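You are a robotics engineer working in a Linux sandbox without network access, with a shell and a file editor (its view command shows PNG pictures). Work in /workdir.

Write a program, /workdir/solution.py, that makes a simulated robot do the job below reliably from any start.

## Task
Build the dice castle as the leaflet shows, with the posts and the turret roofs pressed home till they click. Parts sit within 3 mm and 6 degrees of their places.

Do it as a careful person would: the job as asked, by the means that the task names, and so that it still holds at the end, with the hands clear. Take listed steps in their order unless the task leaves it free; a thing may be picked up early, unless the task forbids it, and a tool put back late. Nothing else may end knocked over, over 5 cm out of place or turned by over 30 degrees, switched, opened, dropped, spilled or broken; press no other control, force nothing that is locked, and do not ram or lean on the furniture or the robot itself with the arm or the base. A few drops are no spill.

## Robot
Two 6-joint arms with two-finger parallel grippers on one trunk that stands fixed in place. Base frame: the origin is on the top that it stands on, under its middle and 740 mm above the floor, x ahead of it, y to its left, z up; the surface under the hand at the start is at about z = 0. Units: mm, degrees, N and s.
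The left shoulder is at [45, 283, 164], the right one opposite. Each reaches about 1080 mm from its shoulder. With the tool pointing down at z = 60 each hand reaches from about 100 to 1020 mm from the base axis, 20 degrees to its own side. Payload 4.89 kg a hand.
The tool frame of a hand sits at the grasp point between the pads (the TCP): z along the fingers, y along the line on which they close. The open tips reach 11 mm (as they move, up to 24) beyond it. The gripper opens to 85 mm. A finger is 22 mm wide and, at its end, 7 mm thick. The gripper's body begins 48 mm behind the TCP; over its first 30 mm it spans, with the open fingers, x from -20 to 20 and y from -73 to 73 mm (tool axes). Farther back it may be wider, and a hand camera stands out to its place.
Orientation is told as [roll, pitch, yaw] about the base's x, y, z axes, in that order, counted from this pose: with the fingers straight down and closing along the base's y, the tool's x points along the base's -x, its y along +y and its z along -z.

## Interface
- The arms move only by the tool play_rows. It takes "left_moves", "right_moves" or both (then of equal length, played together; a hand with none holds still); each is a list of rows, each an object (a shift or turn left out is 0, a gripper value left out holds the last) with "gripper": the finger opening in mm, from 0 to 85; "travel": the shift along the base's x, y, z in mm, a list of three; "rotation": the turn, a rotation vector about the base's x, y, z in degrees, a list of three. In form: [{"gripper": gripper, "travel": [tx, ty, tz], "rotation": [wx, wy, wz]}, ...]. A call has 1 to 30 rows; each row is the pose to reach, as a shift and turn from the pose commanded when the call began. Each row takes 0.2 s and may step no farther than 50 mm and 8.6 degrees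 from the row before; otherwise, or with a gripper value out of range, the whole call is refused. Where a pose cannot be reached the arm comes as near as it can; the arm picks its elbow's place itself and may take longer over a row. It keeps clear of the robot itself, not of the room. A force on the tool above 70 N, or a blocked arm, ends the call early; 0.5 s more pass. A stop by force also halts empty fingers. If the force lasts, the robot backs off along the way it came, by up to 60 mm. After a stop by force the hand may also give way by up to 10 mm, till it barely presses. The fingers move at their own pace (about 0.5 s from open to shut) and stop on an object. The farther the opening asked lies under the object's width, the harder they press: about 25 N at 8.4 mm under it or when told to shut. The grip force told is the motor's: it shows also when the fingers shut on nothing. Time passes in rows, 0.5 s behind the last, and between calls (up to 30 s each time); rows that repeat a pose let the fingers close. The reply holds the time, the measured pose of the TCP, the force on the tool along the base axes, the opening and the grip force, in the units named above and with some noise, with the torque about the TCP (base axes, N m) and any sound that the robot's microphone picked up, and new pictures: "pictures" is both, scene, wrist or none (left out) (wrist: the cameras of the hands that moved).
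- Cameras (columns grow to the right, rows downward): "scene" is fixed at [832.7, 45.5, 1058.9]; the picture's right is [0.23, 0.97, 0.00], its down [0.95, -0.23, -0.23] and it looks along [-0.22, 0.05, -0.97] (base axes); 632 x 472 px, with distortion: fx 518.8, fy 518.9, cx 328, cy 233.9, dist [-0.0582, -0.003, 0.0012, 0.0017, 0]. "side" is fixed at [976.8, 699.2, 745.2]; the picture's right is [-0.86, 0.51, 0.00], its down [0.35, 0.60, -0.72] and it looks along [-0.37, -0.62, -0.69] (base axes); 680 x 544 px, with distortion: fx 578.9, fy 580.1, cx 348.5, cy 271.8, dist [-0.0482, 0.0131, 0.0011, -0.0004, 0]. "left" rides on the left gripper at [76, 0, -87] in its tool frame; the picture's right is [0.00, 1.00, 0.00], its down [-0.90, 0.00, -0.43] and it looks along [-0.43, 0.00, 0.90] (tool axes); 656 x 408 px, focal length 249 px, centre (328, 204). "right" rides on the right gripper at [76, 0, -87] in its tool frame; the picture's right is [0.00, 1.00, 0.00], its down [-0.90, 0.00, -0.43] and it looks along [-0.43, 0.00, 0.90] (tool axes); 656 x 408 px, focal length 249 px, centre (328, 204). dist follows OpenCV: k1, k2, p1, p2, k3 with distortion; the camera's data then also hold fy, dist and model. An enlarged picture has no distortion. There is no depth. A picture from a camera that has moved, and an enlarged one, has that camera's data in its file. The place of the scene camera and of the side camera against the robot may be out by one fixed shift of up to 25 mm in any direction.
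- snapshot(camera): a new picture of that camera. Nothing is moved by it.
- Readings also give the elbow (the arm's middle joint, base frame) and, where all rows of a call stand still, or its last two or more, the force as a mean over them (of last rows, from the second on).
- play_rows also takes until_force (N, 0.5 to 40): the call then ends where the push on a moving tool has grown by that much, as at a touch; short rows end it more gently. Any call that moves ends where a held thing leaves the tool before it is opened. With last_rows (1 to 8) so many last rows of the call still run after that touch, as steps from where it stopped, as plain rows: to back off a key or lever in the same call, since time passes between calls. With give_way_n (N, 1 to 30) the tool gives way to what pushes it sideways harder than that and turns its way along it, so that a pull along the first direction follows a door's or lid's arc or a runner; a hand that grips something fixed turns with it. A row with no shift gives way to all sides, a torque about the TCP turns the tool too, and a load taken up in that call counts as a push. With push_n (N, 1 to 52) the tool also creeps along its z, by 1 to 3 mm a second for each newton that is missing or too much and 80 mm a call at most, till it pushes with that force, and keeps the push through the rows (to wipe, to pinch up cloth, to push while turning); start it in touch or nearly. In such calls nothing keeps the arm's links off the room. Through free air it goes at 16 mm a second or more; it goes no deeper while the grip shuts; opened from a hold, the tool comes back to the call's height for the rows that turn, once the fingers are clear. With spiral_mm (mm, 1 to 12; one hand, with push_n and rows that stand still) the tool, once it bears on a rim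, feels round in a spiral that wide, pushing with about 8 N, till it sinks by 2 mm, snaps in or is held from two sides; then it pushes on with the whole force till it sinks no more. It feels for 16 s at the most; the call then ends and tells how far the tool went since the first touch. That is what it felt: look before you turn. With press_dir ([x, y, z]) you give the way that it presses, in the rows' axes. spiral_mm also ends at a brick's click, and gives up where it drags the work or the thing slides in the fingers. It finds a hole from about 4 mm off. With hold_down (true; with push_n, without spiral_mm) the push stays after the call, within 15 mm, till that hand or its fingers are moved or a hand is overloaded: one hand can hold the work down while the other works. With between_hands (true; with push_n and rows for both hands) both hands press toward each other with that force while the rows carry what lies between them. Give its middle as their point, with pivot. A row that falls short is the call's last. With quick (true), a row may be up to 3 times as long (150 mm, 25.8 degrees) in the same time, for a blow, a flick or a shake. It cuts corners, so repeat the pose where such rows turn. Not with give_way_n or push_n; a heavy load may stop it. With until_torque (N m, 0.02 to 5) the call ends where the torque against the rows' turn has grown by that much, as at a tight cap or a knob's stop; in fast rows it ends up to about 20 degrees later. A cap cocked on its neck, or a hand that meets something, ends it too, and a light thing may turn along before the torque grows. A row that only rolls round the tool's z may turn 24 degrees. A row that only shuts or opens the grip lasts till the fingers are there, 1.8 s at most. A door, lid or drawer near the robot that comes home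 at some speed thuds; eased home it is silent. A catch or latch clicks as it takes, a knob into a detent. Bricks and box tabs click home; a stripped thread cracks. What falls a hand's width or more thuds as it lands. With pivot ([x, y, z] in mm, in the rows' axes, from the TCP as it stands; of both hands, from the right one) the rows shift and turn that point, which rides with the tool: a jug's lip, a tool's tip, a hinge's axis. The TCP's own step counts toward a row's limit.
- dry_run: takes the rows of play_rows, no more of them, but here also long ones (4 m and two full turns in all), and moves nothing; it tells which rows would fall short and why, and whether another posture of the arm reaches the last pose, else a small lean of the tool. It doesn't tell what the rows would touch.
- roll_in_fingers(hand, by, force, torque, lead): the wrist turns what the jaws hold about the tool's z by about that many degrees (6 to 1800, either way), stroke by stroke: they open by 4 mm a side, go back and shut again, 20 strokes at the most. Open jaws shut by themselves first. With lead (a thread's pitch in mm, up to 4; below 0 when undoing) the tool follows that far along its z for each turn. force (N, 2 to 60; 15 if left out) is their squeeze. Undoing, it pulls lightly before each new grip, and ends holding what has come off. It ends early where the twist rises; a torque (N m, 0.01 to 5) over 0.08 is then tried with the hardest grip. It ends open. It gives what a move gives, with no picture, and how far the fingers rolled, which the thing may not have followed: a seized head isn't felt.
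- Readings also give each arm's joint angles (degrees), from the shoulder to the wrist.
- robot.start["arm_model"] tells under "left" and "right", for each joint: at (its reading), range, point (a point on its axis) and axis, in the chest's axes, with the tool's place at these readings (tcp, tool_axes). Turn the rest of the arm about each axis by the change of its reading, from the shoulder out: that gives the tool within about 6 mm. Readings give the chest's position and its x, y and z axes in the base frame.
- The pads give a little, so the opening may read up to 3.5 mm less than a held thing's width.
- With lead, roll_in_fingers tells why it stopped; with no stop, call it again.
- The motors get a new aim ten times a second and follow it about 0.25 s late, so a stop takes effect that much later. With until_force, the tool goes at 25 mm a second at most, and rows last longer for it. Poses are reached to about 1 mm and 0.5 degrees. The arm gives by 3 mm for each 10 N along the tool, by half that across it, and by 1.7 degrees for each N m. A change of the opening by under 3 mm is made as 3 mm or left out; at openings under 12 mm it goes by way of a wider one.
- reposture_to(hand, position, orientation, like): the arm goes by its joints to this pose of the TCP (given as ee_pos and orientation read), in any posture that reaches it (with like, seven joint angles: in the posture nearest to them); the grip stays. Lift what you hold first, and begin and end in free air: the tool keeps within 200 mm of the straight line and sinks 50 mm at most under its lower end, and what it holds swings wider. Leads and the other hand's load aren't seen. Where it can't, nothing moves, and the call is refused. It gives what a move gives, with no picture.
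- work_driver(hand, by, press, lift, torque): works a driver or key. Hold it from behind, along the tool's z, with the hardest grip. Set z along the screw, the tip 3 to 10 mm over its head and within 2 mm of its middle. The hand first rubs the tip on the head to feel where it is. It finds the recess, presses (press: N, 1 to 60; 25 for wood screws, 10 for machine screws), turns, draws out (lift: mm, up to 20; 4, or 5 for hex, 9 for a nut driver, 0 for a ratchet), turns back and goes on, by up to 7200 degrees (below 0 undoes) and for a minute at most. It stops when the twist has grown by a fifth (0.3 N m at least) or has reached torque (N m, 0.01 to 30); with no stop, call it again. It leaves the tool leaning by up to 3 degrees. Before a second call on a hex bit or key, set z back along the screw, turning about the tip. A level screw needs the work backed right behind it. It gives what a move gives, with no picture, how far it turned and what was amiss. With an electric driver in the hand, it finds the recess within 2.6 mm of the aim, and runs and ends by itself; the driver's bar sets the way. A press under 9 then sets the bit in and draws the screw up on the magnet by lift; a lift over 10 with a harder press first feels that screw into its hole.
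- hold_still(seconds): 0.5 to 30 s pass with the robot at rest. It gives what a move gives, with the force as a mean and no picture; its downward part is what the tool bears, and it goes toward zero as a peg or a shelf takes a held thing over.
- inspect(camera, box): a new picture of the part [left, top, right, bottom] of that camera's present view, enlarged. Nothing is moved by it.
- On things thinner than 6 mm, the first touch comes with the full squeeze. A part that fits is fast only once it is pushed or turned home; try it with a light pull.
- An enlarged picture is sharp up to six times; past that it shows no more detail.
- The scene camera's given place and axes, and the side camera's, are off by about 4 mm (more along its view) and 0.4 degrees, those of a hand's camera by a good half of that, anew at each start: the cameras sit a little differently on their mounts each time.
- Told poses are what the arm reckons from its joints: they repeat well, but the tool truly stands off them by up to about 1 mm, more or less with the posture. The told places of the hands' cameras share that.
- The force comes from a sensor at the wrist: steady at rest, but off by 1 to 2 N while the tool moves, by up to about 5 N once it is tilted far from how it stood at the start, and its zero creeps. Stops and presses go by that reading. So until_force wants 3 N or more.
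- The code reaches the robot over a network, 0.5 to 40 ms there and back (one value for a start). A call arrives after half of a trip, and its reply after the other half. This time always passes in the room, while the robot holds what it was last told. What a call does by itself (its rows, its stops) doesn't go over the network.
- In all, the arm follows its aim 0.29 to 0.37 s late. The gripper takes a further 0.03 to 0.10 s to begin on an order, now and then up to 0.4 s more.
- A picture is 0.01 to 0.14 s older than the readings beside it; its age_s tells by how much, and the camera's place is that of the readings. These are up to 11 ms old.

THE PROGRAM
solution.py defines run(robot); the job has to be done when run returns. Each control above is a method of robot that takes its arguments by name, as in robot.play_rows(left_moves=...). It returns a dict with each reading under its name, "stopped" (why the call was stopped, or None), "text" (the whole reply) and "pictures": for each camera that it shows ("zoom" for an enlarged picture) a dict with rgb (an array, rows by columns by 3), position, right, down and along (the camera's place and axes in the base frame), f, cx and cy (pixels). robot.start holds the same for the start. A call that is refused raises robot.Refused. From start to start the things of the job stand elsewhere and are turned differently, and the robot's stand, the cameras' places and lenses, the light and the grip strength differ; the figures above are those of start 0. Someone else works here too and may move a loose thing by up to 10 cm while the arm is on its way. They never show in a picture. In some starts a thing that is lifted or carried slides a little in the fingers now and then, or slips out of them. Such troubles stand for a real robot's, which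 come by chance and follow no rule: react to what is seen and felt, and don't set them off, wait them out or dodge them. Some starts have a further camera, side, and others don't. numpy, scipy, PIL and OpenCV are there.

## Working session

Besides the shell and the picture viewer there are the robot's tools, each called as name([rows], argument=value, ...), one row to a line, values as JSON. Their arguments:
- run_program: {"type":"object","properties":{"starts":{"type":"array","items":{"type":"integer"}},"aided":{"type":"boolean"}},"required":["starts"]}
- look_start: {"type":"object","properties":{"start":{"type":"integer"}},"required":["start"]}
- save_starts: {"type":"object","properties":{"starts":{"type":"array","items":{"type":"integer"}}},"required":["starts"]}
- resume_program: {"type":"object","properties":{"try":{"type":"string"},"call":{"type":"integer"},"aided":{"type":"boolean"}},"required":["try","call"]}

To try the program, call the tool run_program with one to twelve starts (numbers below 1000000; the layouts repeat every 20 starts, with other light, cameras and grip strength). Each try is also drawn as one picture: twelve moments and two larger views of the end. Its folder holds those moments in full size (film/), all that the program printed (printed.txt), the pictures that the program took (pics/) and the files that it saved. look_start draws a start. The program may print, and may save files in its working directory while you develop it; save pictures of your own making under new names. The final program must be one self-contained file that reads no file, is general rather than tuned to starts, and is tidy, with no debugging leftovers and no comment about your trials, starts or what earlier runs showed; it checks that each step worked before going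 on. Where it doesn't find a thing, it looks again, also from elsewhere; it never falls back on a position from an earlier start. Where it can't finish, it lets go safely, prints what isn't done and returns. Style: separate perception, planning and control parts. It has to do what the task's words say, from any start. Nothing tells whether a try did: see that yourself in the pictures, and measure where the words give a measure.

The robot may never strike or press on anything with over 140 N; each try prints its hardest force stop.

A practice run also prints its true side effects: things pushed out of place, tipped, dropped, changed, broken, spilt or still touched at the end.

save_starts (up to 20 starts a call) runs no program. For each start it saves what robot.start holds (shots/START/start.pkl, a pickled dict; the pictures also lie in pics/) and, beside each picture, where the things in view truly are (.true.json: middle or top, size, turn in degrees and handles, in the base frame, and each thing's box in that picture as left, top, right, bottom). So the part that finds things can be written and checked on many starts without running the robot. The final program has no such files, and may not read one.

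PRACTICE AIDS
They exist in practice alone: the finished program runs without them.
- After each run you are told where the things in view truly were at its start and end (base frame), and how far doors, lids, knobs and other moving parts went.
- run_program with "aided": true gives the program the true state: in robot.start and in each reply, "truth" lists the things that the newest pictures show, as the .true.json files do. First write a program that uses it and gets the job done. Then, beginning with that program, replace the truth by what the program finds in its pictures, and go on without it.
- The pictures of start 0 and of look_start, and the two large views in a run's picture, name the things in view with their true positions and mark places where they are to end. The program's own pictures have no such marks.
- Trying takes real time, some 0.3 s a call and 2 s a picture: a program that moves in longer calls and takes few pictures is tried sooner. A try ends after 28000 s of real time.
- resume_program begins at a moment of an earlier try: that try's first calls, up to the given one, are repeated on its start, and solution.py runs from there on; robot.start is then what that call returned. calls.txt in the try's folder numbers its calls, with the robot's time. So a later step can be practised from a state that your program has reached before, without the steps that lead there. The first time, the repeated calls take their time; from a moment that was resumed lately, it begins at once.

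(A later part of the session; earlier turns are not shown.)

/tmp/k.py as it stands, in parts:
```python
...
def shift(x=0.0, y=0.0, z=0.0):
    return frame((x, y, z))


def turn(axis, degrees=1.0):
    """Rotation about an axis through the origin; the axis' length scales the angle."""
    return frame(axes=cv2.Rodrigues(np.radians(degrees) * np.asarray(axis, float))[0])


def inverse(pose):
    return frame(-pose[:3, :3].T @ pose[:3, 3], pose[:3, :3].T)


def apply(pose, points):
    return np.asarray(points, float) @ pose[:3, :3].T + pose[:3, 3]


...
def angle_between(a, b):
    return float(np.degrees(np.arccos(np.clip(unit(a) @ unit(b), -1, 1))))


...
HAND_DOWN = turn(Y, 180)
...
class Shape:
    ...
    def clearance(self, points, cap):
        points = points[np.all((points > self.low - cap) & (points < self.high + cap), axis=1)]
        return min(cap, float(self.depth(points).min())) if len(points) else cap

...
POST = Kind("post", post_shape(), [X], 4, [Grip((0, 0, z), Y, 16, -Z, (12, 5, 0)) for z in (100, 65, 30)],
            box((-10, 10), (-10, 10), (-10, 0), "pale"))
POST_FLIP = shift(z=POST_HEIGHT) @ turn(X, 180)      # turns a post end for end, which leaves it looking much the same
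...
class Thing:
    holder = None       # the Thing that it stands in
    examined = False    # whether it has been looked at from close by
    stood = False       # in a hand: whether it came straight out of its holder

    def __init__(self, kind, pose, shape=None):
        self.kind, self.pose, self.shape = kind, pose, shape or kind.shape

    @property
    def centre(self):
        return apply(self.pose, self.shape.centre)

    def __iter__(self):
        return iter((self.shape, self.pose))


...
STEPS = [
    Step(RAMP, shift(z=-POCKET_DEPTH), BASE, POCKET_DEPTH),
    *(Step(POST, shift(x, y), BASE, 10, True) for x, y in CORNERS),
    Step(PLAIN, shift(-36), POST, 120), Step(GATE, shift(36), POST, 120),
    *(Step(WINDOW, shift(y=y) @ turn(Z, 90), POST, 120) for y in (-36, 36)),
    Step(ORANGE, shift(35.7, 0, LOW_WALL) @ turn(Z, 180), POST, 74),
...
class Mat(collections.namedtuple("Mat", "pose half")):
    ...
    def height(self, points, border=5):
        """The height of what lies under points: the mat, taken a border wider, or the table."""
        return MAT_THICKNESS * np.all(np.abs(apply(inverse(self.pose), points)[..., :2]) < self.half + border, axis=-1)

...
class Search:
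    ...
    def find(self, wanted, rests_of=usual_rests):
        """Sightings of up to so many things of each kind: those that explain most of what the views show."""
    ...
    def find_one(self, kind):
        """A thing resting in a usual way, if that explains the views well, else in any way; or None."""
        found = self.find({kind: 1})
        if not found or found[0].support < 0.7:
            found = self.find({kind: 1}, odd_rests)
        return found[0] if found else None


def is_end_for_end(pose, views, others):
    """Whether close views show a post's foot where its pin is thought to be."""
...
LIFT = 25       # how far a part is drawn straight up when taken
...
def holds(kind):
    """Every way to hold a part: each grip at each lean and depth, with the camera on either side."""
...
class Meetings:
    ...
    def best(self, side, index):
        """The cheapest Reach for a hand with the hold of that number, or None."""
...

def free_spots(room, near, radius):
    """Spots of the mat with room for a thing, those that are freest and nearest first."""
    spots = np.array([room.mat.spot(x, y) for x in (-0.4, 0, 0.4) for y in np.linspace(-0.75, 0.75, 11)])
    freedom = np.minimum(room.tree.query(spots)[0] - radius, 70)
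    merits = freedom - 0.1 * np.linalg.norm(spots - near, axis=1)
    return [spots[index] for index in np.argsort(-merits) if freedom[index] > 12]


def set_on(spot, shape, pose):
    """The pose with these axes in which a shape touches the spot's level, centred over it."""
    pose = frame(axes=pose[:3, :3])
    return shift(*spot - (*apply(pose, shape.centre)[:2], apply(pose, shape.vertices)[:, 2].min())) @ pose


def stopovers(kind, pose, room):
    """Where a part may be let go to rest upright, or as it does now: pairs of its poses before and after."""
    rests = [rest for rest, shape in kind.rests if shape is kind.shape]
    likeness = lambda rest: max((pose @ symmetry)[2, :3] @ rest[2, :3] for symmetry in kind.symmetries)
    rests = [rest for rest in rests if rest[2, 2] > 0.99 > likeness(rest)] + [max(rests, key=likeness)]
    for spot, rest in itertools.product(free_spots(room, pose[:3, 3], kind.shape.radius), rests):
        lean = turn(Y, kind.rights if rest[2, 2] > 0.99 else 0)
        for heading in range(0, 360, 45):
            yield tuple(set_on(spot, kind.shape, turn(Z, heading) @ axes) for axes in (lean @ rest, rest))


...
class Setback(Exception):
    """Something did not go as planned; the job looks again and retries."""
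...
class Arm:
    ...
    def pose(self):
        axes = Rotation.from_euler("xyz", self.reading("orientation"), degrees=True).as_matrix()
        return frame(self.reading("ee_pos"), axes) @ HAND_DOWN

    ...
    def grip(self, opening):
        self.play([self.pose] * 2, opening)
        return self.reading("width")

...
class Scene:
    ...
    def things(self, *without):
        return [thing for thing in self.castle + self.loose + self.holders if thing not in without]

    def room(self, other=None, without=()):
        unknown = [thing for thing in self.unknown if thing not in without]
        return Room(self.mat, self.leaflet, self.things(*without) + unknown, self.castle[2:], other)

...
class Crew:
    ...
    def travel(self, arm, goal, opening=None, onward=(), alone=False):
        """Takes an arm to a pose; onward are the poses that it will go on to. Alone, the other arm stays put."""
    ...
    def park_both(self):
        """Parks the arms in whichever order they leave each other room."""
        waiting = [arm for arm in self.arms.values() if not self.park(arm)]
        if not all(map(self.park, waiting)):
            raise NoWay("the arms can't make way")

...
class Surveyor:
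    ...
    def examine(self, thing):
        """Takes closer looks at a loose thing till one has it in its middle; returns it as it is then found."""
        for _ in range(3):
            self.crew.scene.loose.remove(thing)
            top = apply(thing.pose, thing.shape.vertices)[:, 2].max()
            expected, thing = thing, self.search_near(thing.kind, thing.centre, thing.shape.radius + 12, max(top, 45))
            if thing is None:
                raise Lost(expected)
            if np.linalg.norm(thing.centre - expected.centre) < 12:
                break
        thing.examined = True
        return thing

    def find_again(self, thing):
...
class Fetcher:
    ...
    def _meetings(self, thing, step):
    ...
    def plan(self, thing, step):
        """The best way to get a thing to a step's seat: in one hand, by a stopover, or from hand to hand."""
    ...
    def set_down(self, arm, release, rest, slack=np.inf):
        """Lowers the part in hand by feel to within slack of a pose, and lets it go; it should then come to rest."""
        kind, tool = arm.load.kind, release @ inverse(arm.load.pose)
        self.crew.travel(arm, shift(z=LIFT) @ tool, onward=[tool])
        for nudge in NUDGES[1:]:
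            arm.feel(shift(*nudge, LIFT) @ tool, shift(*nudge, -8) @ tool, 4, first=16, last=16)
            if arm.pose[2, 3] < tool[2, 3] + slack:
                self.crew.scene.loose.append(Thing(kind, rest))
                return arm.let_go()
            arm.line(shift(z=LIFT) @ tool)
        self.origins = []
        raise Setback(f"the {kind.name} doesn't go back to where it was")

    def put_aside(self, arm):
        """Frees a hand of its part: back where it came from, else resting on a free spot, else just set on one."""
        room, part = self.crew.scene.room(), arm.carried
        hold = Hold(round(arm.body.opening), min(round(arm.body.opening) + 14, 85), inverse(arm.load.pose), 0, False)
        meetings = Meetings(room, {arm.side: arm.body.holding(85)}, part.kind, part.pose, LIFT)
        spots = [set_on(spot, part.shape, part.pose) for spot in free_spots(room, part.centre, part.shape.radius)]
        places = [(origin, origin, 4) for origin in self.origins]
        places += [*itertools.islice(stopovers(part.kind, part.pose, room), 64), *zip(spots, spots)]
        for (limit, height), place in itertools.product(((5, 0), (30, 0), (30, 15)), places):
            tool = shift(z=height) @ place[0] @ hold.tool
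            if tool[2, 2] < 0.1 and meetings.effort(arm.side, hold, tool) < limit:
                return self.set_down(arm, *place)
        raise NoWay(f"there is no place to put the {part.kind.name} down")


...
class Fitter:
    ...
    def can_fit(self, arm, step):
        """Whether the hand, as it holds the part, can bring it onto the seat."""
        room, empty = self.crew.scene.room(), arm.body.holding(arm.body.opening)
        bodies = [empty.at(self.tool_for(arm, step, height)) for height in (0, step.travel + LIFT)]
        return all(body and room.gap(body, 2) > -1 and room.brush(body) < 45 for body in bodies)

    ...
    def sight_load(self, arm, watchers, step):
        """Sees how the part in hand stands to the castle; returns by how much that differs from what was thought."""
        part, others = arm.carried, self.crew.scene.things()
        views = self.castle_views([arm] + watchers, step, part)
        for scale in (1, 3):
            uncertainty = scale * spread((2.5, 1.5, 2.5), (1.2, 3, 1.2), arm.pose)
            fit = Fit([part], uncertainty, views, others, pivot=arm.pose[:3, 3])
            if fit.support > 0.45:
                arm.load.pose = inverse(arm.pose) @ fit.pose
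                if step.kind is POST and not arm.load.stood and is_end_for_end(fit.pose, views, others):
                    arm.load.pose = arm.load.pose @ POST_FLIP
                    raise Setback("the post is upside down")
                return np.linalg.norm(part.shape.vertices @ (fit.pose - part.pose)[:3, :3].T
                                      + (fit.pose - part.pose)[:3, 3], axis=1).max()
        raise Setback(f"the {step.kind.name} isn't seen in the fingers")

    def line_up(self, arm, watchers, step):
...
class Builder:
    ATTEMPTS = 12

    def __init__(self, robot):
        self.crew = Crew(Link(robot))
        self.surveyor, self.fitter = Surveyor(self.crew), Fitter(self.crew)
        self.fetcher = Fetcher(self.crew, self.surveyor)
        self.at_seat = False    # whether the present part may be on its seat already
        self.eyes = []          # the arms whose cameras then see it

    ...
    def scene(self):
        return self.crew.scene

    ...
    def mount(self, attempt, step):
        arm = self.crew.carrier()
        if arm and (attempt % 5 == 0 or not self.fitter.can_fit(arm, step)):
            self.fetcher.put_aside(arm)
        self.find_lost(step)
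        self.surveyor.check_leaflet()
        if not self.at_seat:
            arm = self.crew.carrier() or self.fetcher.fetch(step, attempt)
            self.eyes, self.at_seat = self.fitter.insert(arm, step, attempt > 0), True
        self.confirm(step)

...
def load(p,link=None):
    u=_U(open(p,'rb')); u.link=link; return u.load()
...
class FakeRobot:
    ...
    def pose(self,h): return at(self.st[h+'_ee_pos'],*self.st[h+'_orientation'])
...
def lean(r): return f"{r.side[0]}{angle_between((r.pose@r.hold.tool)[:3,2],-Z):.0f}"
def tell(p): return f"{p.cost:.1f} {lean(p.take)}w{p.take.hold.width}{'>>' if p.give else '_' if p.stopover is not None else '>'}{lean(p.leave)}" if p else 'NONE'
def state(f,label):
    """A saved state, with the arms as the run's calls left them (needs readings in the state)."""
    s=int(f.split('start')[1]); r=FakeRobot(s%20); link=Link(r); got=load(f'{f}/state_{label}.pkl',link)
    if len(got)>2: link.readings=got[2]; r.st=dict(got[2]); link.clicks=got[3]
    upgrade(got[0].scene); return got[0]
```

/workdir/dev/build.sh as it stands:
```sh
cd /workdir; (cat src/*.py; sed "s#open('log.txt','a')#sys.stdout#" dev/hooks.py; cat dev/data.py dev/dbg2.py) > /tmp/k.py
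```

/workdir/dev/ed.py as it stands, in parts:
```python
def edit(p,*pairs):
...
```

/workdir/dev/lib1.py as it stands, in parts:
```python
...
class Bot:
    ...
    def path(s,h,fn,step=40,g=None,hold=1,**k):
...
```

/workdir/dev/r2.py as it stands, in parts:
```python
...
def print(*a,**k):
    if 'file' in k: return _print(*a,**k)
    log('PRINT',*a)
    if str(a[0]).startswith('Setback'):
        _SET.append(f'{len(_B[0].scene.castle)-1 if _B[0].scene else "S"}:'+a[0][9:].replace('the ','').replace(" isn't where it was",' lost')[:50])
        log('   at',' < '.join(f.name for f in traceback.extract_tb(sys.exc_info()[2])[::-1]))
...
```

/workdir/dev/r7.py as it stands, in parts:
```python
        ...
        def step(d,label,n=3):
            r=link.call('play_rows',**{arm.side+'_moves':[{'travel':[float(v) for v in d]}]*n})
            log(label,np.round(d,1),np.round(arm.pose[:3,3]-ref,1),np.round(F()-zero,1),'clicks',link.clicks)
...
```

```bash
cd /workdir; cat > /tmp/e.py <<'EOF'
exec(open('/workdir/dev/ed.py').read())
edit('g_choose.py',
(('def free_spots(room, near, radius):','def set_on('),
'''def free_spots(room, near, radius):
    """Spots of the mat that lie well apart, those that are freest and nearest first."""
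    shares = np.array(list(itertools.product(np.linspace(-0.8, 0.8, 9), np.linspace(-0.9, 0.9, 25))))
    spots = np.array([room.mat.spot(*share) for share in shares])
    to_edge = np.min((1 - np.abs(shares)) * room.mat.half, axis=1)
    freedom = np.minimum(room.tree.query(spots)[0], to_edge).clip(max=radius + 70)
    chosen = []
    for index in np.argsort(0.1 * np.linalg.norm(spots - near, axis=1) - freedom):
        if freedom[index] > 32 and all(np.linalg.norm(spots[index] - other) > 55 for other in chosen):
            chosen.append(spots[index])
    return chosen


def has_room(room, shape, pose):
    """Whether a shape at this pose is all over the mat, and well clear of the other things."""
    is_over_mat = room.mat.height(apply(pose, shape.vertices), -8).all()
    return is_over_mat and shape.clearance(apply(inverse(pose), room.points), 14) >= 14


'''),
('''            yield tuple(set_on(spot, kind.shape, turn(Z, heading) @ axes) for axes in (lean @ rest, rest))
''','''            before, after = (set_on(spot, kind.shape, turn(Z, heading) @ axes) for axes in (lean @ rest, rest))
            if has_room(room, kind.shape, after):
                yield before, after


def dumping_places(part, held, room):
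    """Poses in which a part (held so in the tool) can touch a free spot of the mat, whether it stays so or not."""
    tools = [turn(Z, heading) @ turn(Y, lean) @ HAND_DOWN for lean in (0, 40, -40) for heading in range(0, 360, 45)]
    for spot, tool in itertools.product(free_spots(room, part.centre, part.shape.radius), tools):
        if has_room(room, part.shape, pose := set_on(spot, part.shape, tool @ held)):
            yield pose
'''))
edit('k_fetch.py',
(('        spots = [set_on(spot, part.shape, part.pose)','        for (limit, height), place'),
'''        places = [(origin, origin, 4) for origin in self.origins if not arm.load.unseen]
        for release, rest in itertools.islice(stopovers(part.kind, part.pose, room), 64):
            places += [(release @ twin, rest @ twin) for twin in part.kind.symmetries]
        places += [(pose, pose) for pose in dumping_places(part, arm.load.pose, room)]
'''),
('''                self.crew.scene.loose.append(Thing(kind, rest))
''','''                self.crew.scene.loose.append(Thing(kind, rest))
                self.crew.scene.loose[-1].placed = True
'''))
edit('c_kit.py',
('''    stood = False       # in a hand: whether it came straight out of its holder
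''','''    placed = False      # whether a hand has put it where it lies
    stood = False       # in a hand: whether it came straight out of its holder
    unseen = 0          # in a hand: how often it wasn't found where it should sit in the fingers
'''))
edit('l_fit.py',
('''        raise Setback(f"the {step.kind.name} isn't seen in the fingers")
''','''        arm.load.unseen += 1
        raise Setback(f"the {step.kind.name} isn't seen in the fingers")
'''))
edit('m_build.py',
('ATTEMPTS = 12','ATTEMPTS = 20'),
('if arm and (attempt % 5 == 0 or not self.fitter.can_fit(arm, step)):','if arm and (attempt % 5 == 0 or arm.load.unseen > 1 or not self.fitter.can_fit(arm, step)):'))
edit('j_survey.py',
('''        for _ in range(3):
            self.crew.scene.loose.remove(thing)
''','''        known_way = thing.pose[:3, 2] * thing.placed
        for _ in range(3):
            self.crew.scene.loose.remove(thing)
'''),
('''        thing.examined = True
        return thing
''','''        if thing.kind is POST and thing.pose[:3, 2] @ known_way < -0.5:
            thing.pose = thing.pose @ POST_FLIP
        thing.examined = True
        return thing
'''))
edit('e_find.py',
('''            found = self.find({kind: 1}, odd_rests)
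''','''            found = self.find({kind: 1}, odd_rests)
        if found and kind is POST and not found[0].stands:
            if is_end_for_end(found[0].thing.pose, self.views, self.known):
                found[0].thing.pose = found[0].thing.pose @ POST_FLIP
'''))
EOF
python3 /tmp/e.py; sed -n '/def put_aside/,$p' src/k_fetch.py; sh dev/build.sh; cat > /tmp/q3.py <<'EOF'
import os; os.environ['OPENBLAS_NUM_THREADS']='1'
exec(open('/tmp/k.py').read())
import glob
rng=np.random.default_rng(int(sys.argv[1]))
runs=[f for f in sorted(glob.glob('/workdir/runs/03[5-8]_start*')) if os.path.exists(f+'/state_17.pkl')]
t0=time.time()
while time.time()-t0<200:
    f=runs[rng.integers(len(runs))]; n=int(rng.choice([0,1,2,3,4,5,6,7,8,9,10,11,12,16]))
    B=state(f,n); sc=B.scene; step=STEPS[n]; k=step.kind
    th=[t for t in sc.loose if t.kind is k][0]; sc.loose.remove(th)
    S,T=B.fetcher._meetings(th,step)
    for _ in range(60):
        side=('left','right')[rng.integers(2)]; r=T.best(side,int(rng.integers(len(holds(k)))))
        if r and r.cost<8: break
    else: continue
    arm=B.crew.arms[side]; rob=B.crew.link.robot
    try:
        B.crew.park_both(); arm.grip(r.hold.width); arm.load=Thing(k,inverse(r.hold.tool))
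        B.crew.travel(arm,shift(z=step.travel+LIFT)@r.pose@r.hold.tool)
    except Setback as e: print('setup',e); continue
    flip=k is POST and rng.random()<.7
    if flip: arm.load.pose=arm.load.pose@POST_FLIP
    B.fetcher.origins=[]; t=time.time()
    try: B.fetcher.put_aside(arm); L=sc.loose[-1]; res=f'ok tilt {angle_between(L.pose[:3,2],Z):.0f} at {np.round(L.centre)}'
    except Setback as e: res='FAIL '+str(e)
    nxt=''
    if res[:2]=='ok': L.examined=True; nxt=tell(B.fetcher.plan(L,step))
    print(f[-7:],n,k.name,'flip'*flip,lean(r),'w',r.hold.width,res,'%.0fs'%(time.time()-t),nxt,flush=True)
EOF
(python3 /tmp/q3.py 1 > /tmp/o1.txt 2>&1 & python3 /tmp/q3.py 2 > /tmp/o2.txt 2>&1; wait); cat /tmp/o1.txt /tmp/o2.txt | wc -l; cat /tmp/o1.txt /tmp/o2.txt | grep -E "FAIL|setup|NONE|Error|Trace|flip" | cut -c1-130 | head -50
```

```text
    def put_aside(self, arm):
        """Frees a hand of its part: back where it came from, else resting on a free spot, else just set on one."""
        room, part = self.crew.scene.room(), arm.carried
        hold = Hold(round(arm.body.opening), min(round(arm.body.opening) + 14, 85), inverse(arm.load.pose), 0, False)
        meetings = Meetings(room, {arm.side: arm.body.holding(85)}, part.kind, part.pose, LIFT)
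        places = [(origin, origin, 4) for origin in self.origins if not arm.load.unseen]
        for release, rest in itertools.islice(stopovers(part.kind, part.pose, room), 64):
            places += [(release @ twin, rest @ twin) for twin in part.kind.symmetries]
        places += [(pose, pose) for pose in dumping_places(part, arm.load.pose, room)]
        for (limit, height), place in itertools.product(((5, 0), (30, 0), (30, 15)), places):
            tool = shift(z=height) @ place[0] @ hold.tool
            if tool[2, 2] < 0.1 and meetings.effort(arm.side, hold, tool) < limit:
                return self.set_down(arm, *place)
        raise NoWay(f"there is no place to put the {part.kind.name} down")
125
start71 3 post flip l30 w 16 ok tilt 150 at [584. 160.  63.] 12s 4.7 l15w16>>r0
start62 2 post flip l0 w 16 ok tilt 140 at [ 614. -250.   57.] 19s 6.2 r35w16_r15
start68 1 post flip l15 w 16 ok tilt 165 at [ 583. -161.   69.] 8s 4.6 r15w16>>l0
start64 1 post flip r30 w 16 ok tilt 150 at [ 645. -188.   63.] 8s 4.5 r0w16>>l0
start64 1 post flip l45 w 16 ok tilt 135 at [ 645. -188.   53.] 7s 4.4 r0w16>>l0
start74 2 post flip l30 w 16 ok tilt 150 at [ 680. -126.   63.] 22s 6.5 r30w16_r30
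start75 3 post flip r60 w 16 ok tilt 120 at [ 582. -250.   41.] 1s 3.8 r60w16>r60
start66 1 post flip r15 w 16 ok tilt 165 at [ 582. -310.   69.] 7s 4.9 r33w16>>l0
start70 2 post flip l45 w 16 ok tilt 135 at [680. 482.  53.] 6s 4.4 l0w16>>r0
start65 3 post flip r45 w 16 ok tilt 135 at [ 709. -152.   53.] 12s 6.2 r30w16_r15
start69 4 post flip l45 w 16 ok tilt 135 at [587. 262.  53.] 15s 6.4 l15w16_l30
start68 1 post flip r45 w 16 ok tilt 135 at [ 583. -161.   53.] 6s 4.5 l15w16>>r0
start74 3 post flip l30 w 16 ok tilt 150 at [ 680. -126.   63.] 31s 7.5 l30w16_l30
start65 2 post flip l15 w 16 ok tilt 165 at [677. 380.  69.] 9s 4.6 l15w16>>r0
start80 3 post flip r0 w 16 ok tilt 180 at [ 614. -124.   71.] 10s 4.8 r30w16>>l0
start74 4 post flip r30 w 16 ok tilt 150 at [ 680. -126.   63.] 9s 4.5 l0w16>>r0
start70 2 post flip l45 w 16 ok tilt 135 at [680. 482.  53.] 7s 4.4 l0w16>>r0
start68 4 post flip l30 w 16 ok tilt 150 at [678. 530.  63.] 8s 4.6 l0w16>>r15
start68 3 post flip l45 w 16 ok tilt 135 at [ 583. -161.   53.] 16s 6.3 r30w16_r15
start64 4 post flip r30 w 16 ok tilt 150 at [ 645. -188.   63.] 20s 6.7 r45w16_r15
start71 4 post flip l60 w 16 ok tilt 90 at [ 614. -313.   14.] 8s 4.8 r0w16>>l0
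start74 3 post flip l15 w 16 ok tilt 165 at [ 680. -126.   69.] 9s 4.6 r15w16>>l0
start62 2 post flip l45 w 16 ok tilt 135 at [ 614. -250.   53.] 16s 6.1 r30w16_r15
```

```bash
cd /workdir; wc -l src/*.py; ls dev; ls | head -50
```

```text
    89 src/a_geometry.py
   122 src/b_shapes.py
   176 src/c_kit.py
   284 src/d_fit.py
   353 src/e_find.py
   305 src/f_plan.py
   275 src/g_choose.py
   225 src/h_control.py
   154 src/i_job.py
   172 src/j_survey.py
   177 src/k_fetch.py
   178 src/l_fit.py
   108 src/m_build.py
  2618 total
build.sh
bycall.py
data.py
dbg.py
dbg2.py
drop.py
drops.txt
e1.py
e2.py
e3.py
e4.py
ed.py
exp.py
final_v1.py
flip.py
hooks.py
kin.py
kitp.py
leaflets.pkl
lg.sh
lib0.py
lib1.py
mk.sh
probe.py
px.py
r1.py
r2.py
r3.py
r4.py
r5.py
r6.py
r7.py
r8.py
r9.py
rect.py
resume.txt
shapefit.py
trace.py
upto.txt
__pycache__
dev
m1.png
m2.png
pics
runs
shots
solution.py
src
start0
tools_montage.py
```

```bash
cd /workdir; cat src/g_choose.py
```

```text
# ======================================================================================
# Planning: how to hold a part, how to get it to its seat, and where to look from
# ======================================================================================

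Hold = collections.namedtuple("Hold", "width opening tool cost skims")  # tool: the tool's pose in the part's frame
Reach = collections.namedtuple("Reach", "side hold pose cost")          # pose: the part's, as the hand meets it
HOVER = 55      # how far from a grip the hand stops to look
LIFT = 25       # how far a part is drawn straight up when taken


@functools.lru_cache(maxsize=None)
def holds(kind):
    """Every way to hold a part: each grip at each lean and depth, with the camera on either side."""
    found = []
    for (rank, grip), lean, side in itertools.product(enumerate(kind.grips), range(-165, 181, 15), (1, -1)):
        opening = int(np.clip(grip.width + 14, 28, 85))
        pointing, closing = apply(turn(grip.closing, lean), grip.pointing), side * np.asarray(grip.closing)
        for shallow, depth in enumerate(grip.depths):
            tool = frame(grip.middle + (depth - fingertip(grip.width)) * pointing,
                         np.column_stack([np.cross(closing, pointing), closing, pointing]))
            if hand_shape(opening).clearance(apply(inverse(tool), kind.shape.skin), 5) > 4:
                found.append(Hold(grip.width, opening, tool, rank + 0.4 * shallow + abs(lean) / 900, depth < 0))
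    return found


def lean_cost(tool):
    return (np.degrees(np.arccos(np.clip(-tool[..., 2, 2], -1, 1))) / 55) ** 2


def posture_cost(room, body):
    """Straining postures cost more; one that may touch the leaflet is the last resort."""
    brush = room.brush(body)
    strain = max(abs(body.angles[5]) - 100, 0) / 100 + max(45 - body.angles[2], 0) / 30
    return strain + (0.15 * brush if brush < 8 else 12 + 0.3 * brush if brush < 45 else np.inf)


class Meetings:
    """The ways in which the hands can meet a part at a pose (or its twins), to take it or to leave it there.

    Swivels are the turns about the vertical that the closing fingers may give a part that is taken.
    Where the pose is the part's seat, comes_from is the pose that it has now.
    """

    def __init__(self, room, bodies, kind, pose, rise, swivels=(0,), comes_from=None):
        self.room, self.bodies, self.kind, self.pose, self.rise = room, bodies, kind, pose, rise
        twins = [pose @ symmetry for symmetry in kind.symmetries]
        if kind.is_round and abs(pose[2, 2]) < 0.9:         # a round thing on its side is held with y level
            twins = [pose @ turn(Z, np.degrees(np.arctan2(pose[2, 1], pose[2, 0])) + half) for half in (0, 180)]
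        centre = apply(pose, kind.shape.centre)
        self.poses = np.array([nudged(twin, np.array([0, 0, 0, 0, 0, angle]), centre)
                               for angle in swivels for twin in twins])
        self.swivels = np.repeat(swivels, len(twins))
        self.costs = np.array([lean_cost(self.poses @ hold.tool) for hold in holds(kind)])
        self.costs += (self.swivels != 0) * 1.5 + np.abs(self.swivels) / 30
        self.is_seat = comes_from is not None
        if self.is_seat:
            self.costs += [0.002 * gap_between(twin, comes_from)[1] for twin in self.poses]
        self._best = {}

    def bound(self, index):
        return self.costs[index].min()

    def best(self, side, index):
        """The cheapest Reach for a hand with the hold of that number, or None."""
        if (side, index) not in self._best:
            best, hold = None, holds(self.kind)[index]
            for twin in np.argsort(self.costs[index]):
                if best and self.costs[index, twin] > best.cost - 0.2:
                    break
                tool = self.poses[twin] @ hold.tool
                if tool[2, 2] < 0.1 and not (self.swivels[twin] and self._fouls(hold, tool)):
                    cost = self.costs[index, twin] + self.effort(side, hold, tool)
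                    best = Reach(side, hold, self.poses[twin], cost) if cost < (best.cost if best else np.inf) else best
            self._best[side, index] = best
        return self._best[side, index]

    def _fouls(self, hold, tool):
        return hand_shape(hold.opening).clearance(apply(inverse(tool) @ self.pose, self.kind.shape.skin), 4) < 3

    def effort(self, side, hold, tool):
        """The cost of the posture; infinite unless the open hand can come and go and the part can rise freely."""
        if self.room.gap_of(hand_shape(hold.width), tool, 2) < 1.4:
            return np.inf
        costs = []
        for opening, stop in ((hold.opening, tool), (hold.opening, tool @ shift(z=-HOVER)),
                              (hold.width, shift(z=self.rise) @ tool), (hold.width, shift(z=self.rise / 2) @ tool),
                              (hold.opening, tool @ shift(z=-12)), (hold.opening, tool @ shift(z=-30))):
            body = self.bodies[side].holding(opening).at(stop)
            gap = self.room.gap(body, 6) if body else 0
            if gap < 1.4:
                return np.inf
            crowding = 0 if self.is_seat else self.room.crowding(body)
            costs.append(posture_cost(self.room, body) + 0.08 * (6 - gap) + 0.15 * crowding ** 2)
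        return max(costs)


Plan = collections.namedtuple("Plan", "cost take give receive leave stopover", defaults=(None,) * 4)


def cost_of(plan):
    return plan.cost if plan else np.inf


def plan_carry(source, target, limit=np.inf):
    """One hand takes the part and leaves it at the target."""
    best, options = None, holds(source.kind)
    bounds = [hold.cost + source.bound(index) + target.bound(index) for index, hold in enumerate(options)]
    for index, side in itertools.product(np.argsort(bounds), source.bodies):
        if bounds[index] >= (best.cost if best else limit):
            break
        take = source.best(side, index)
        leave = take and target.best(side, index)
        if leave and (cost := take.cost + leave.cost + take.hold.cost) < (best.cost if best else limit):
            best = Plan(cost, take, leave=leave)
    return best


def plan_regrip(source, target, limit):
    """One hand puts the part down on a free spot of the mat, at best such that it can be carried on to the target."""
    best, uncertain = None, 9       # the cost that is expected where the way on takes more than that
    meetings = lambda pose: Meetings(source.room, source.bodies, source.kind, pose, source.rise)
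    for release, rest in itertools.islice(stopovers(source.kind, source.pose, source.room), 64):
        if first := plan_carry(source, meetings(release), limit - 2):
            onward = min(cost_of(plan_carry(meetings(rest), target, min(limit - 2 - first.cost, uncertain))), uncertain)
            if first.cost + onward + 2 < limit:
                best = first._replace(cost=first.cost + onward + 2, stopover=rest)
                limit = best.cost - 1
                if best.cost < 5:
                    break
    return best


def free_spots(room, near, radius):
    """Spots of the mat that lie well apart, those that are freest and nearest first."""
    shares = np.array(list(itertools.product(np.linspace(-0.8, 0.8, 9), np.linspace(-0.9, 0.9, 25))))
    spots = np.array([room.mat.spot(*share) for share in shares])
    to_edge = np.min((1 - np.abs(shares)) * room.mat.half, axis=1)
    freedom = np.minimum(room.tree.query(spots)[0], to_edge).clip(max=radius + 70)
    chosen = []
    for index in np.argsort(0.1 * np.linalg.norm(spots - near, axis=1) - freedom):
        if freedom[index] > 32 and all(np.linalg.norm(spots[index] - other) > 55 for other in chosen):
            chosen.append(spots[index])
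    return chosen


def has_room(room, shape, pose):
    """Whether a shape at this pose is all over the mat, and well clear of the other things."""
    is_over_mat = room.mat.height(apply(pose, shape.vertices), -8).all()
    return is_over_mat and shape.clearance(apply(inverse(pose), room.points), 14) >= 14


def set_on(spot, shape, pose):
    """The pose with these axes in which a shape touches the spot's level, centred over it."""
    pose = frame(axes=pose[:3, :3])
    return shift(*spot - (*apply(pose, shape.centre)[:2], apply(pose, shape.vertices)[:, 2].min())) @ pose


def stopovers(kind, pose, room):
    """Where a part may be let go to rest upright, or as it does now: pairs of its poses before and after."""
    rests = [rest for rest, shape in kind.rests if shape is kind.shape]
    likeness = lambda rest: max((pose @ symmetry)[2, :3] @ rest[2, :3] for symmetry in kind.symmetries)
    rests = [rest for rest in rests if rest[2, 2] > 0.99 > likeness(rest)] + [max(rests, key=likeness)]
    for spot, rest in itertools.product(free_spots(room, pose[:3, 3], kind.shape.radius), rests):
        lean = turn(Y, kind.rights if rest[2, 2] > 0.99 else 0)
        for heading in range(0, 360, 45):
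            before, after = (set_on(spot, kind.shape, turn(Z, heading) @ axes) for axes in (lean @ rest, rest))
            if has_room(room, kind.shape, after):
                yield before, after


def dumping_places(part, held, room):
    """Poses in which a part (held so in the tool) can touch a free spot of the mat, whether it stays so or not."""
    tools = [turn(Z, heading) @ turn(Y, lean) @ HAND_DOWN for lean in (0, 40, -40) for heading in range(0, 360, 45)]
    for spot, tool in itertools.product(free_spots(room, part.centre, part.shape.radius), tools):
        if has_room(room, part.shape, pose := set_on(spot, part.shape, tool @ held)):
            yield pose


Push = collections.namedtuple("Push", "cost side start slide")      # start: the tool's pose, RUN_UP short of the thing
RUN_UP = 7


def plan_push(room, bodies, thing):
    """How shut fingers can slide a hemmed-in thing to where it can be gripped, or at least lies freer; or None."""
    skin, options = apply(thing.pose, thing.shape.skin), []
    for azimuth, distance in itertools.product(range(0, 360, 15), (20, 35, 55)):
        slide = distance * bearing(azimuth, 0)
        gap = min(room.gap_of(thing.shape, shift(*share * slide + 3 * Z) @ thing.pose, 2) for share in (0.3, 0.6, 1))
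        stays_on = room.mat.height(thing.centre + slide, -10) >= room.mat.height(thing.centre)
        if gap > 0.5 and stays_on and (push := push_along(room, bodies, thing, slide)):
            there = Meetings(room, bodies, thing.kind, shift(*slide) @ thing.pose, LIFT)
            freedom = min(room.tree.query(skin + slide)[0].min(), 45)
            cost = push.cost + min(cost_of(plan_carry(there, there)), 60) + 0.02 * distance - 0.2 * freedom
            options.append(push._replace(cost=cost))
    return min(options, key=cost_of, default=None)


def push_along(room, bodies, thing, slide):
    """The easiest Push, aimed at a thing's middle, that slides it so far; or None."""
    skin, way, options = apply(thing.pose, thing.shape.skin), unit(slide), []
    height = max(skin[:, 2].min(), room.mat.height(skin, 25).max()) + 1.5 + fingertip(0)
    for roll in range(0, 360, 90):
        middle = shift(*thing.centre[:2], height) @ turn(Z, np.degrees(np.arctan2(way[1], way[0])) + roll) @ HAND_DOWN
        tools = (shift(*-back * way) @ middle for back in range(120, -1, -2))
        touch = next((tool for tool in tools if hand_shape(0).clearance(apply(inverse(tool), skin), 5) < 1), middle)
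        tools = [shift(*offset) @ touch for offset in np.linspace(-RUN_UP * way, slide, 5)]
        for side, body in bodies.items():
            path = [body.holding(0).at(tool) for tool in tools]
            if all(path) and min(room.gap(stop, 3) for stop in path) > 1.4:
                options.append(Push(max(posture_cost(room, stop) for stop in path), side, tools[0], slide))
    return min(options, key=cost_of, default=None)


def plan_handover(source, target):
    """One hand takes the part and hands it to the other in free air, which leaves it at the target."""
    kind, bodies = source.kind, source.bodies
    reaches = lambda meetings: sorted(filter(None, itertools.starmap(
        meetings.best, itertools.product(bodies, range(len(holds(kind)))))), key=lambda r: r.cost + r.hold.cost)
    pairs = [(take.cost + take.hold.cost + leave.cost + leave.hold.cost, take, leave)
             for take, leave in itertools.product(reaches(source)[:60], reaches(target)[:60])
             if take.side != leave.side]
    for cost, take, leave in sorted(pairs, key=lambda pair: pair[0])[:400]:
        for symmetry in kind.symmetries:
            giving = take.hold._replace(tool=symmetry @ take.hold.tool)
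            pose = hands_agree(giving, leave.hold) and meeting_pose(source.room, bodies, take.side, giving, leave)
            if isinstance(pose, np.ndarray):
                return Plan(cost + 3, take, take._replace(pose=pose @ symmetry), leave._replace(pose=pose), leave)
    return None


def hands_agree(giving, taking):
    """Whether two hands can hold a part together, and come and go, without touching."""
    if angle_between(giving.tool[:3, 2], taking.tool[:3, 2]) < 70:
        return False
    stages = [(giving.width, 0, taking.opening, 20), (giving.width, 0, taking.opening, 0),
              (giving.width, 0, taking.width, 0), (giving.opening, 0, taking.width, 0),
              (giving.opening, 20, taking.width, 0)]
    return all(hand_shape(first).clearance(apply(shift(z=a) @ inverse(giving.tool) @ taking.tool @ shift(z=-b),
                                                 hand_shape(second).skin), 10) > 6.5 for first, a, second, b in stages)


def meeting_pose(room, bodies, side, giving, leave):
    """A part's pose in free air at which both hands can hold it, coming from above and from their own sides."""
    a, b = -giving.tool[:3, 2], -leave.hold.tool[:3, 2]
    across = unit(a - b)
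    up = unit(a + b + 1e-3 * giving.tool[:3, 0])
    upright = frame(axes=np.array([np.cross(across, up), across, up]))
    options, spots = [], [room.mat.spot(x, y, 270) for x in (0, 0.7) for y in (0, -0.25, 0.25)]
    for spot, heading, lean in itertools.product(spots, (0, 30, -30, 60, -60), (0, -30, 30, -60)):
        pose = shift(*spot) @ turn(Y, lean) @ turn(Z, heading + (0 if side == "left" else 180)) @ upright
        pair = [[bodies[hand].holding(hold.opening).at(pose @ hold.tool @ shift(z=-back)) for back in (0, HOVER)]
                for hand, hold in ((side, giving), (leave.side, leave.hold))]
        every = pair[0] + pair[1]
        if all(every) and all(room.gap(body, 25) > 24 for body in every) and pair[0][0].gap_to(pair[1][0], 5) > 2:
            options.append((sum(posture_cost(room, body) + lean_cost(body.tool) for body in every), len(options), pose))
    return min(options)[2] if options else None


def viewpoints(body, mount, target, directions, distances):
    """Postures (the easiest first) that put the camera at these directions and distances from a target.

    The target then shows in the part of the picture that the fingers leave free.
    """
    options = []
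    for (rank, direction), (step, distance) in itertools.product(enumerate(directions), enumerate(distances)):
        for dip, roll in itertools.product((4, 15, 26), range(0, 360, 30)):
            camera = shift(*(target + distance * direction)) @ align(Z, -direction) @ turn(Z, roll) @ turn(X, -dip)
            tool = camera @ inverse(mount)
            angles = body.kinematics.reach(tool) if tool[2, 2] < 0.1 else None
            if angles is not None:
                cost = lean_cost(tool) + stride(body.angles, angles) / 700 + 0.3 * (rank + step) + abs(dip - 15) / 40
                options.append((cost, len(options), angles))
    return (body.bent(angles) for _, _, angles in sorted(options))
```

```bash
cd /workdir; cat src/k_fetch.py
```

```text
# ======================================================================================
# The job: fetching a part
# ======================================================================================

NUDGES = [(0, 0), (0, 0), (0.8, 0), (-0.8, 0), (0, 0.8), (0, -0.8)]     # of the aim, try by try


class Fetcher:
    """Gets a part into a hand that holds it as its seat requires."""

    def __init__(self, crew, surveyor):
        self.crew, self.surveyor, self.dice = crew, surveyor, np.random.default_rng(0)
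        self.origins = []       # the poses in which the part in hand can go back where it was taken from
        self.whim = 0           # how much chance adds to the costs, so that a plan that has failed isn't repeated

    def _meetings(self, thing, step):
        scene, kind = self.crew.scene, thing.kind
        room = scene.room(without=[thing])
        bodies = {side: arm.body.holding(85) for side, arm in self.crew.arms.items()}
        swivels = (0, 15, -15) if not thing.holder else (0, 25, -25, 45, -45) if kind is BANNER else (0,)
        source = Meetings(room, bodies, kind, thing.pose, LIFT, swivels)
        source.costs += self.whim * self.dice.random((len(source.costs), 1))
        return source, Meetings(room, bodies, kind, scene.seat(step), step.travel + LIFT, comes_from=thing.pose)

    def plan(self, thing, step):
        """The best way to get a thing to a step's seat: in one hand, by a stopover, or from hand to hand."""
        source, target = self._meetings(thing, step)
        best = plan_carry(source, target)
        if cost_of(best) > 6:
            best = min(best, plan_handover(source, target), key=cost_of)
        if cost_of(best) > (3 if thing.kind.rights else 8) and not thing.holder:
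            best = min(best, plan_regrip(source, target, cost_of(best)), key=cost_of)
        return best

    def choose(self, step):
        """A loose part for a step, and the plan for it, if any. One that has dropped by the castle comes first."""
        scene = self.crew.scene
        parts = [thing for thing in scene.loose if thing.kind is step.kind]
        parts = parts or list(filter(None, [self.surveyor.search_everywhere(step.kind)]))
        if not parts:
            raise Setback(f"no {step.kind.name} is seen")
        if len(parts) > 1:
            parts.sort(key=lambda thing: (not scene.is_by_castle(thing),
                                          cost_of(plan_carry(*self._meetings(thing, step), limit=3))))
        options = []
        for thing in parts:
            thing = thing if thing.holder or thing.examined else self.surveyor.examine(thing)
            options.append((thing, self.plan(thing, step)))
            if cost_of(options[-1][1]) < 15:
                break
        return min(options, key=lambda option: cost_of(option[1]))

    def fetch(self, step, setbacks):
        """Returns the arm that holds the part."""
        for stopovers_made in range(5):
            self.whim = 0.6 * max(setbacks + stopovers_made - 1, 0)
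            thing, plan = self.choose(step)
            if plan is None:
                self.make_room(thing)
                continue
            arm = self.take(plan.take, thing)
            if plan.give:
                arm = self.hand_over(arm, plan)
            if plan.stopover is None:
                arm.load.pose = arm.load.pose @ inverse(plan.leave.pose) @ self.crew.scene.seat(step)
                return arm
            self.set_down(arm, plan.leave.pose, plan.stopover)
        raise Setback(f"the {step.kind.name} doesn't come to lie as wanted")

    def make_room(self, wanted):
        """Slides a part that can't be gripped into free room, or else a loose thing that lies next to it."""
        crew = self.crew
        distance = lambda thing: np.linalg.norm(thing.centre - wanted.centre)
        for thing in sorted((thing for thing in crew.scene.loose if not thing.holder and distance(thing) < 110),
                            key=distance):
            thing = thing if thing.examined else self.surveyor.examine(thing)
            bodies = {side: arm.body for side, arm in crew.arms.items()}
            if plan := plan_push(crew.scene.room(without=[thing]), bodies, thing):
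                return self.push(thing, plan)
        raise Lost(wanted)

    def push(self, thing, plan):
        arm, way = self.crew.arms[plan.side], unit(plan.slide)
        above, end = shift(z=HOVER) @ plan.start, shift(*plan.slide + RUN_UP * way) @ plan.start
        self.crew.travel(arm, above, 0, [plan.start, end])
        thing.examined = False
        if not arm.feel(above, plan.start, 4, last=8)["stopped"]:
            arm.feel(plan.start, end, 8, last=0)
            thing.pose = shift(*(arm.pose - plan.start)[:3, 3] - RUN_UP * way) @ thing.pose
            arm.line(shift(*-RUN_UP * way) @ arm.pose)
        arm.back_off()

    def grasp(self, arm, reach, thing, uncertainty):
        """Looks at a thing from just before it, then moves in and shuts the fingers on it.

        One that sways is gripped right over its holder, since it would else jam in there.
        """
        crew, hold = self.crew, reach.hold
        mark = thing.holder if thing.holder and thing.kind.sways else thing
        tool, pose = reach.pose @ hold.tool, mark.pose
        for _ in range(3):
            view = crew.look(arm, apply(pose, mark.shape.vertices * 1.15))
            fit = Fit([(mark.shape, pose)], uncertainty, [view], crew.scene.things(mark))
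            if fit.support < 0.4:
                raise Lost(thing)
            moved, pose, tool = gap_between(tool, fit.motion @ tool)[0], fit.pose, fit.motion @ tool
            if moved < 5:
                break
            arm.line(tool @ shift(z=-HOVER))
        arm.line(tool @ shift(z=12 - HOVER))
        arm.feel(tool @ shift(z=12 - HOVER), tool @ shift(z=10 * hold.skims), 5, last=6 + 10 * hold.skims)
        if hold.skims:      # the tips reach farther as they shut
            arm.line(arm.pose @ shift(z=fingertip(hold.opening) - fingertip(hold.width) + 0.4))
        sunk = (inverse(tool) @ arm.pose)[2, 3]
        if sunk < -3 or not -4 < arm.grip(0) - hold.width < 2.5:
            arm.grip(hold.opening)
            arm.line(tool @ shift(z=-HOVER))
            raise Lost(thing)
        arm.load = Thing(thing.kind, inverse(hold.tool @ shift(z=sunk)))

    def take(self, reach, thing):
        arm, tool = self.crew.arms[reach.side], reach.pose @ reach.hold.tool
        self.crew.travel(arm, tool @ shift(z=-HOVER), reach.hold.opening, [tool, shift(z=LIFT) @ tool])
        per_mm = np.degrees(1 / thing.shape.radius)
        upright = thing.holder and thing.kind.is_slender
        degrees = (0.2, 0.2, 1) if upright else np.array([0.7, 0.7, 1.5]) * per_mm
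        self.grasp(arm, reach, thing, spread((2, 2, 0.5) if upright else (2.5, 2.5, 0.8), degrees))
        self.crew.scene.loose.remove(thing)
        arm.load.stood = bool(thing.holder)
        twins = [] if self.crew.scene.is_by_castle(thing) else thing.kind.symmetries
        self.origins = [arm.carried.pose @ twin for twin in twins]
        arm.line(shift(z=LIFT) @ arm.pose)
        return arm

    def hand_over(self, giver, plan):
        taker, tool = self.crew.other(giver), plan.receive.pose @ plan.receive.hold.tool
        self.crew.travel(giver, plan.give.pose @ plan.give.hold.tool)
        self.crew.travel(taker, tool @ shift(z=-HOVER), plan.receive.hold.opening, alone=True)
        giver.check_load()
        try:
            self.grasp(taker, plan.receive, Thing(giver.load.kind, plan.receive.pose), spread(2, 3))
        except Lost as lost:
            giver.check_load()
            raise Setback(f"the {lost.thing.kind.name} can't be taken over") from lost
        giver.let_go()
        return taker

    def set_down(self, arm, release, rest, slack=np.inf):
        """Lowers the part in hand by feel to within slack of a pose, and lets it go; it should then come to rest."""
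        kind, tool = arm.load.kind, release @ inverse(arm.load.pose)
        self.crew.travel(arm, shift(z=LIFT) @ tool, onward=[tool])
        for nudge in NUDGES[1:]:
            arm.feel(shift(*nudge, LIFT) @ tool, shift(*nudge, -8) @ tool, 4, first=16, last=16)
            if arm.pose[2, 3] < tool[2, 3] + slack:
                self.crew.scene.loose.append(Thing(kind, rest))
                self.crew.scene.loose[-1].placed = True
                return arm.let_go()
            arm.line(shift(z=LIFT) @ tool)
        self.origins = []
        raise Setback(f"the {kind.name} doesn't go back to where it was")

    def put_aside(self, arm):
        """Frees a hand of its part: back where it came from, else resting on a free spot, else just set on one."""
        room, part = self.crew.scene.room(), arm.carried
        hold = Hold(round(arm.body.opening), min(round(arm.body.opening) + 14, 85), inverse(arm.load.pose), 0, False)
        meetings = Meetings(room, {arm.side: arm.body.holding(85)}, part.kind, part.pose, LIFT)
        places = [(origin, origin, 4) for origin in self.origins if not arm.load.unseen]
        for release, rest in itertools.islice(stopovers(part.kind, part.pose, room), 64):
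            places += [(release @ twin, rest @ twin) for twin in part.kind.symmetries]
        places += [(pose, pose) for pose in dumping_places(part, arm.load.pose, room)]
        for (limit, height), place in itertools.product(((5, 0), (30, 0), (30, 15)), places):
            tool = shift(z=height) @ place[0] @ hold.tool
            if tool[2, 2] < 0.1 and meetings.effort(arm.side, hold, tool) < limit:
                return self.set_down(arm, *place)
        raise NoWay(f"there is no place to put the {part.kind.name} down")
```

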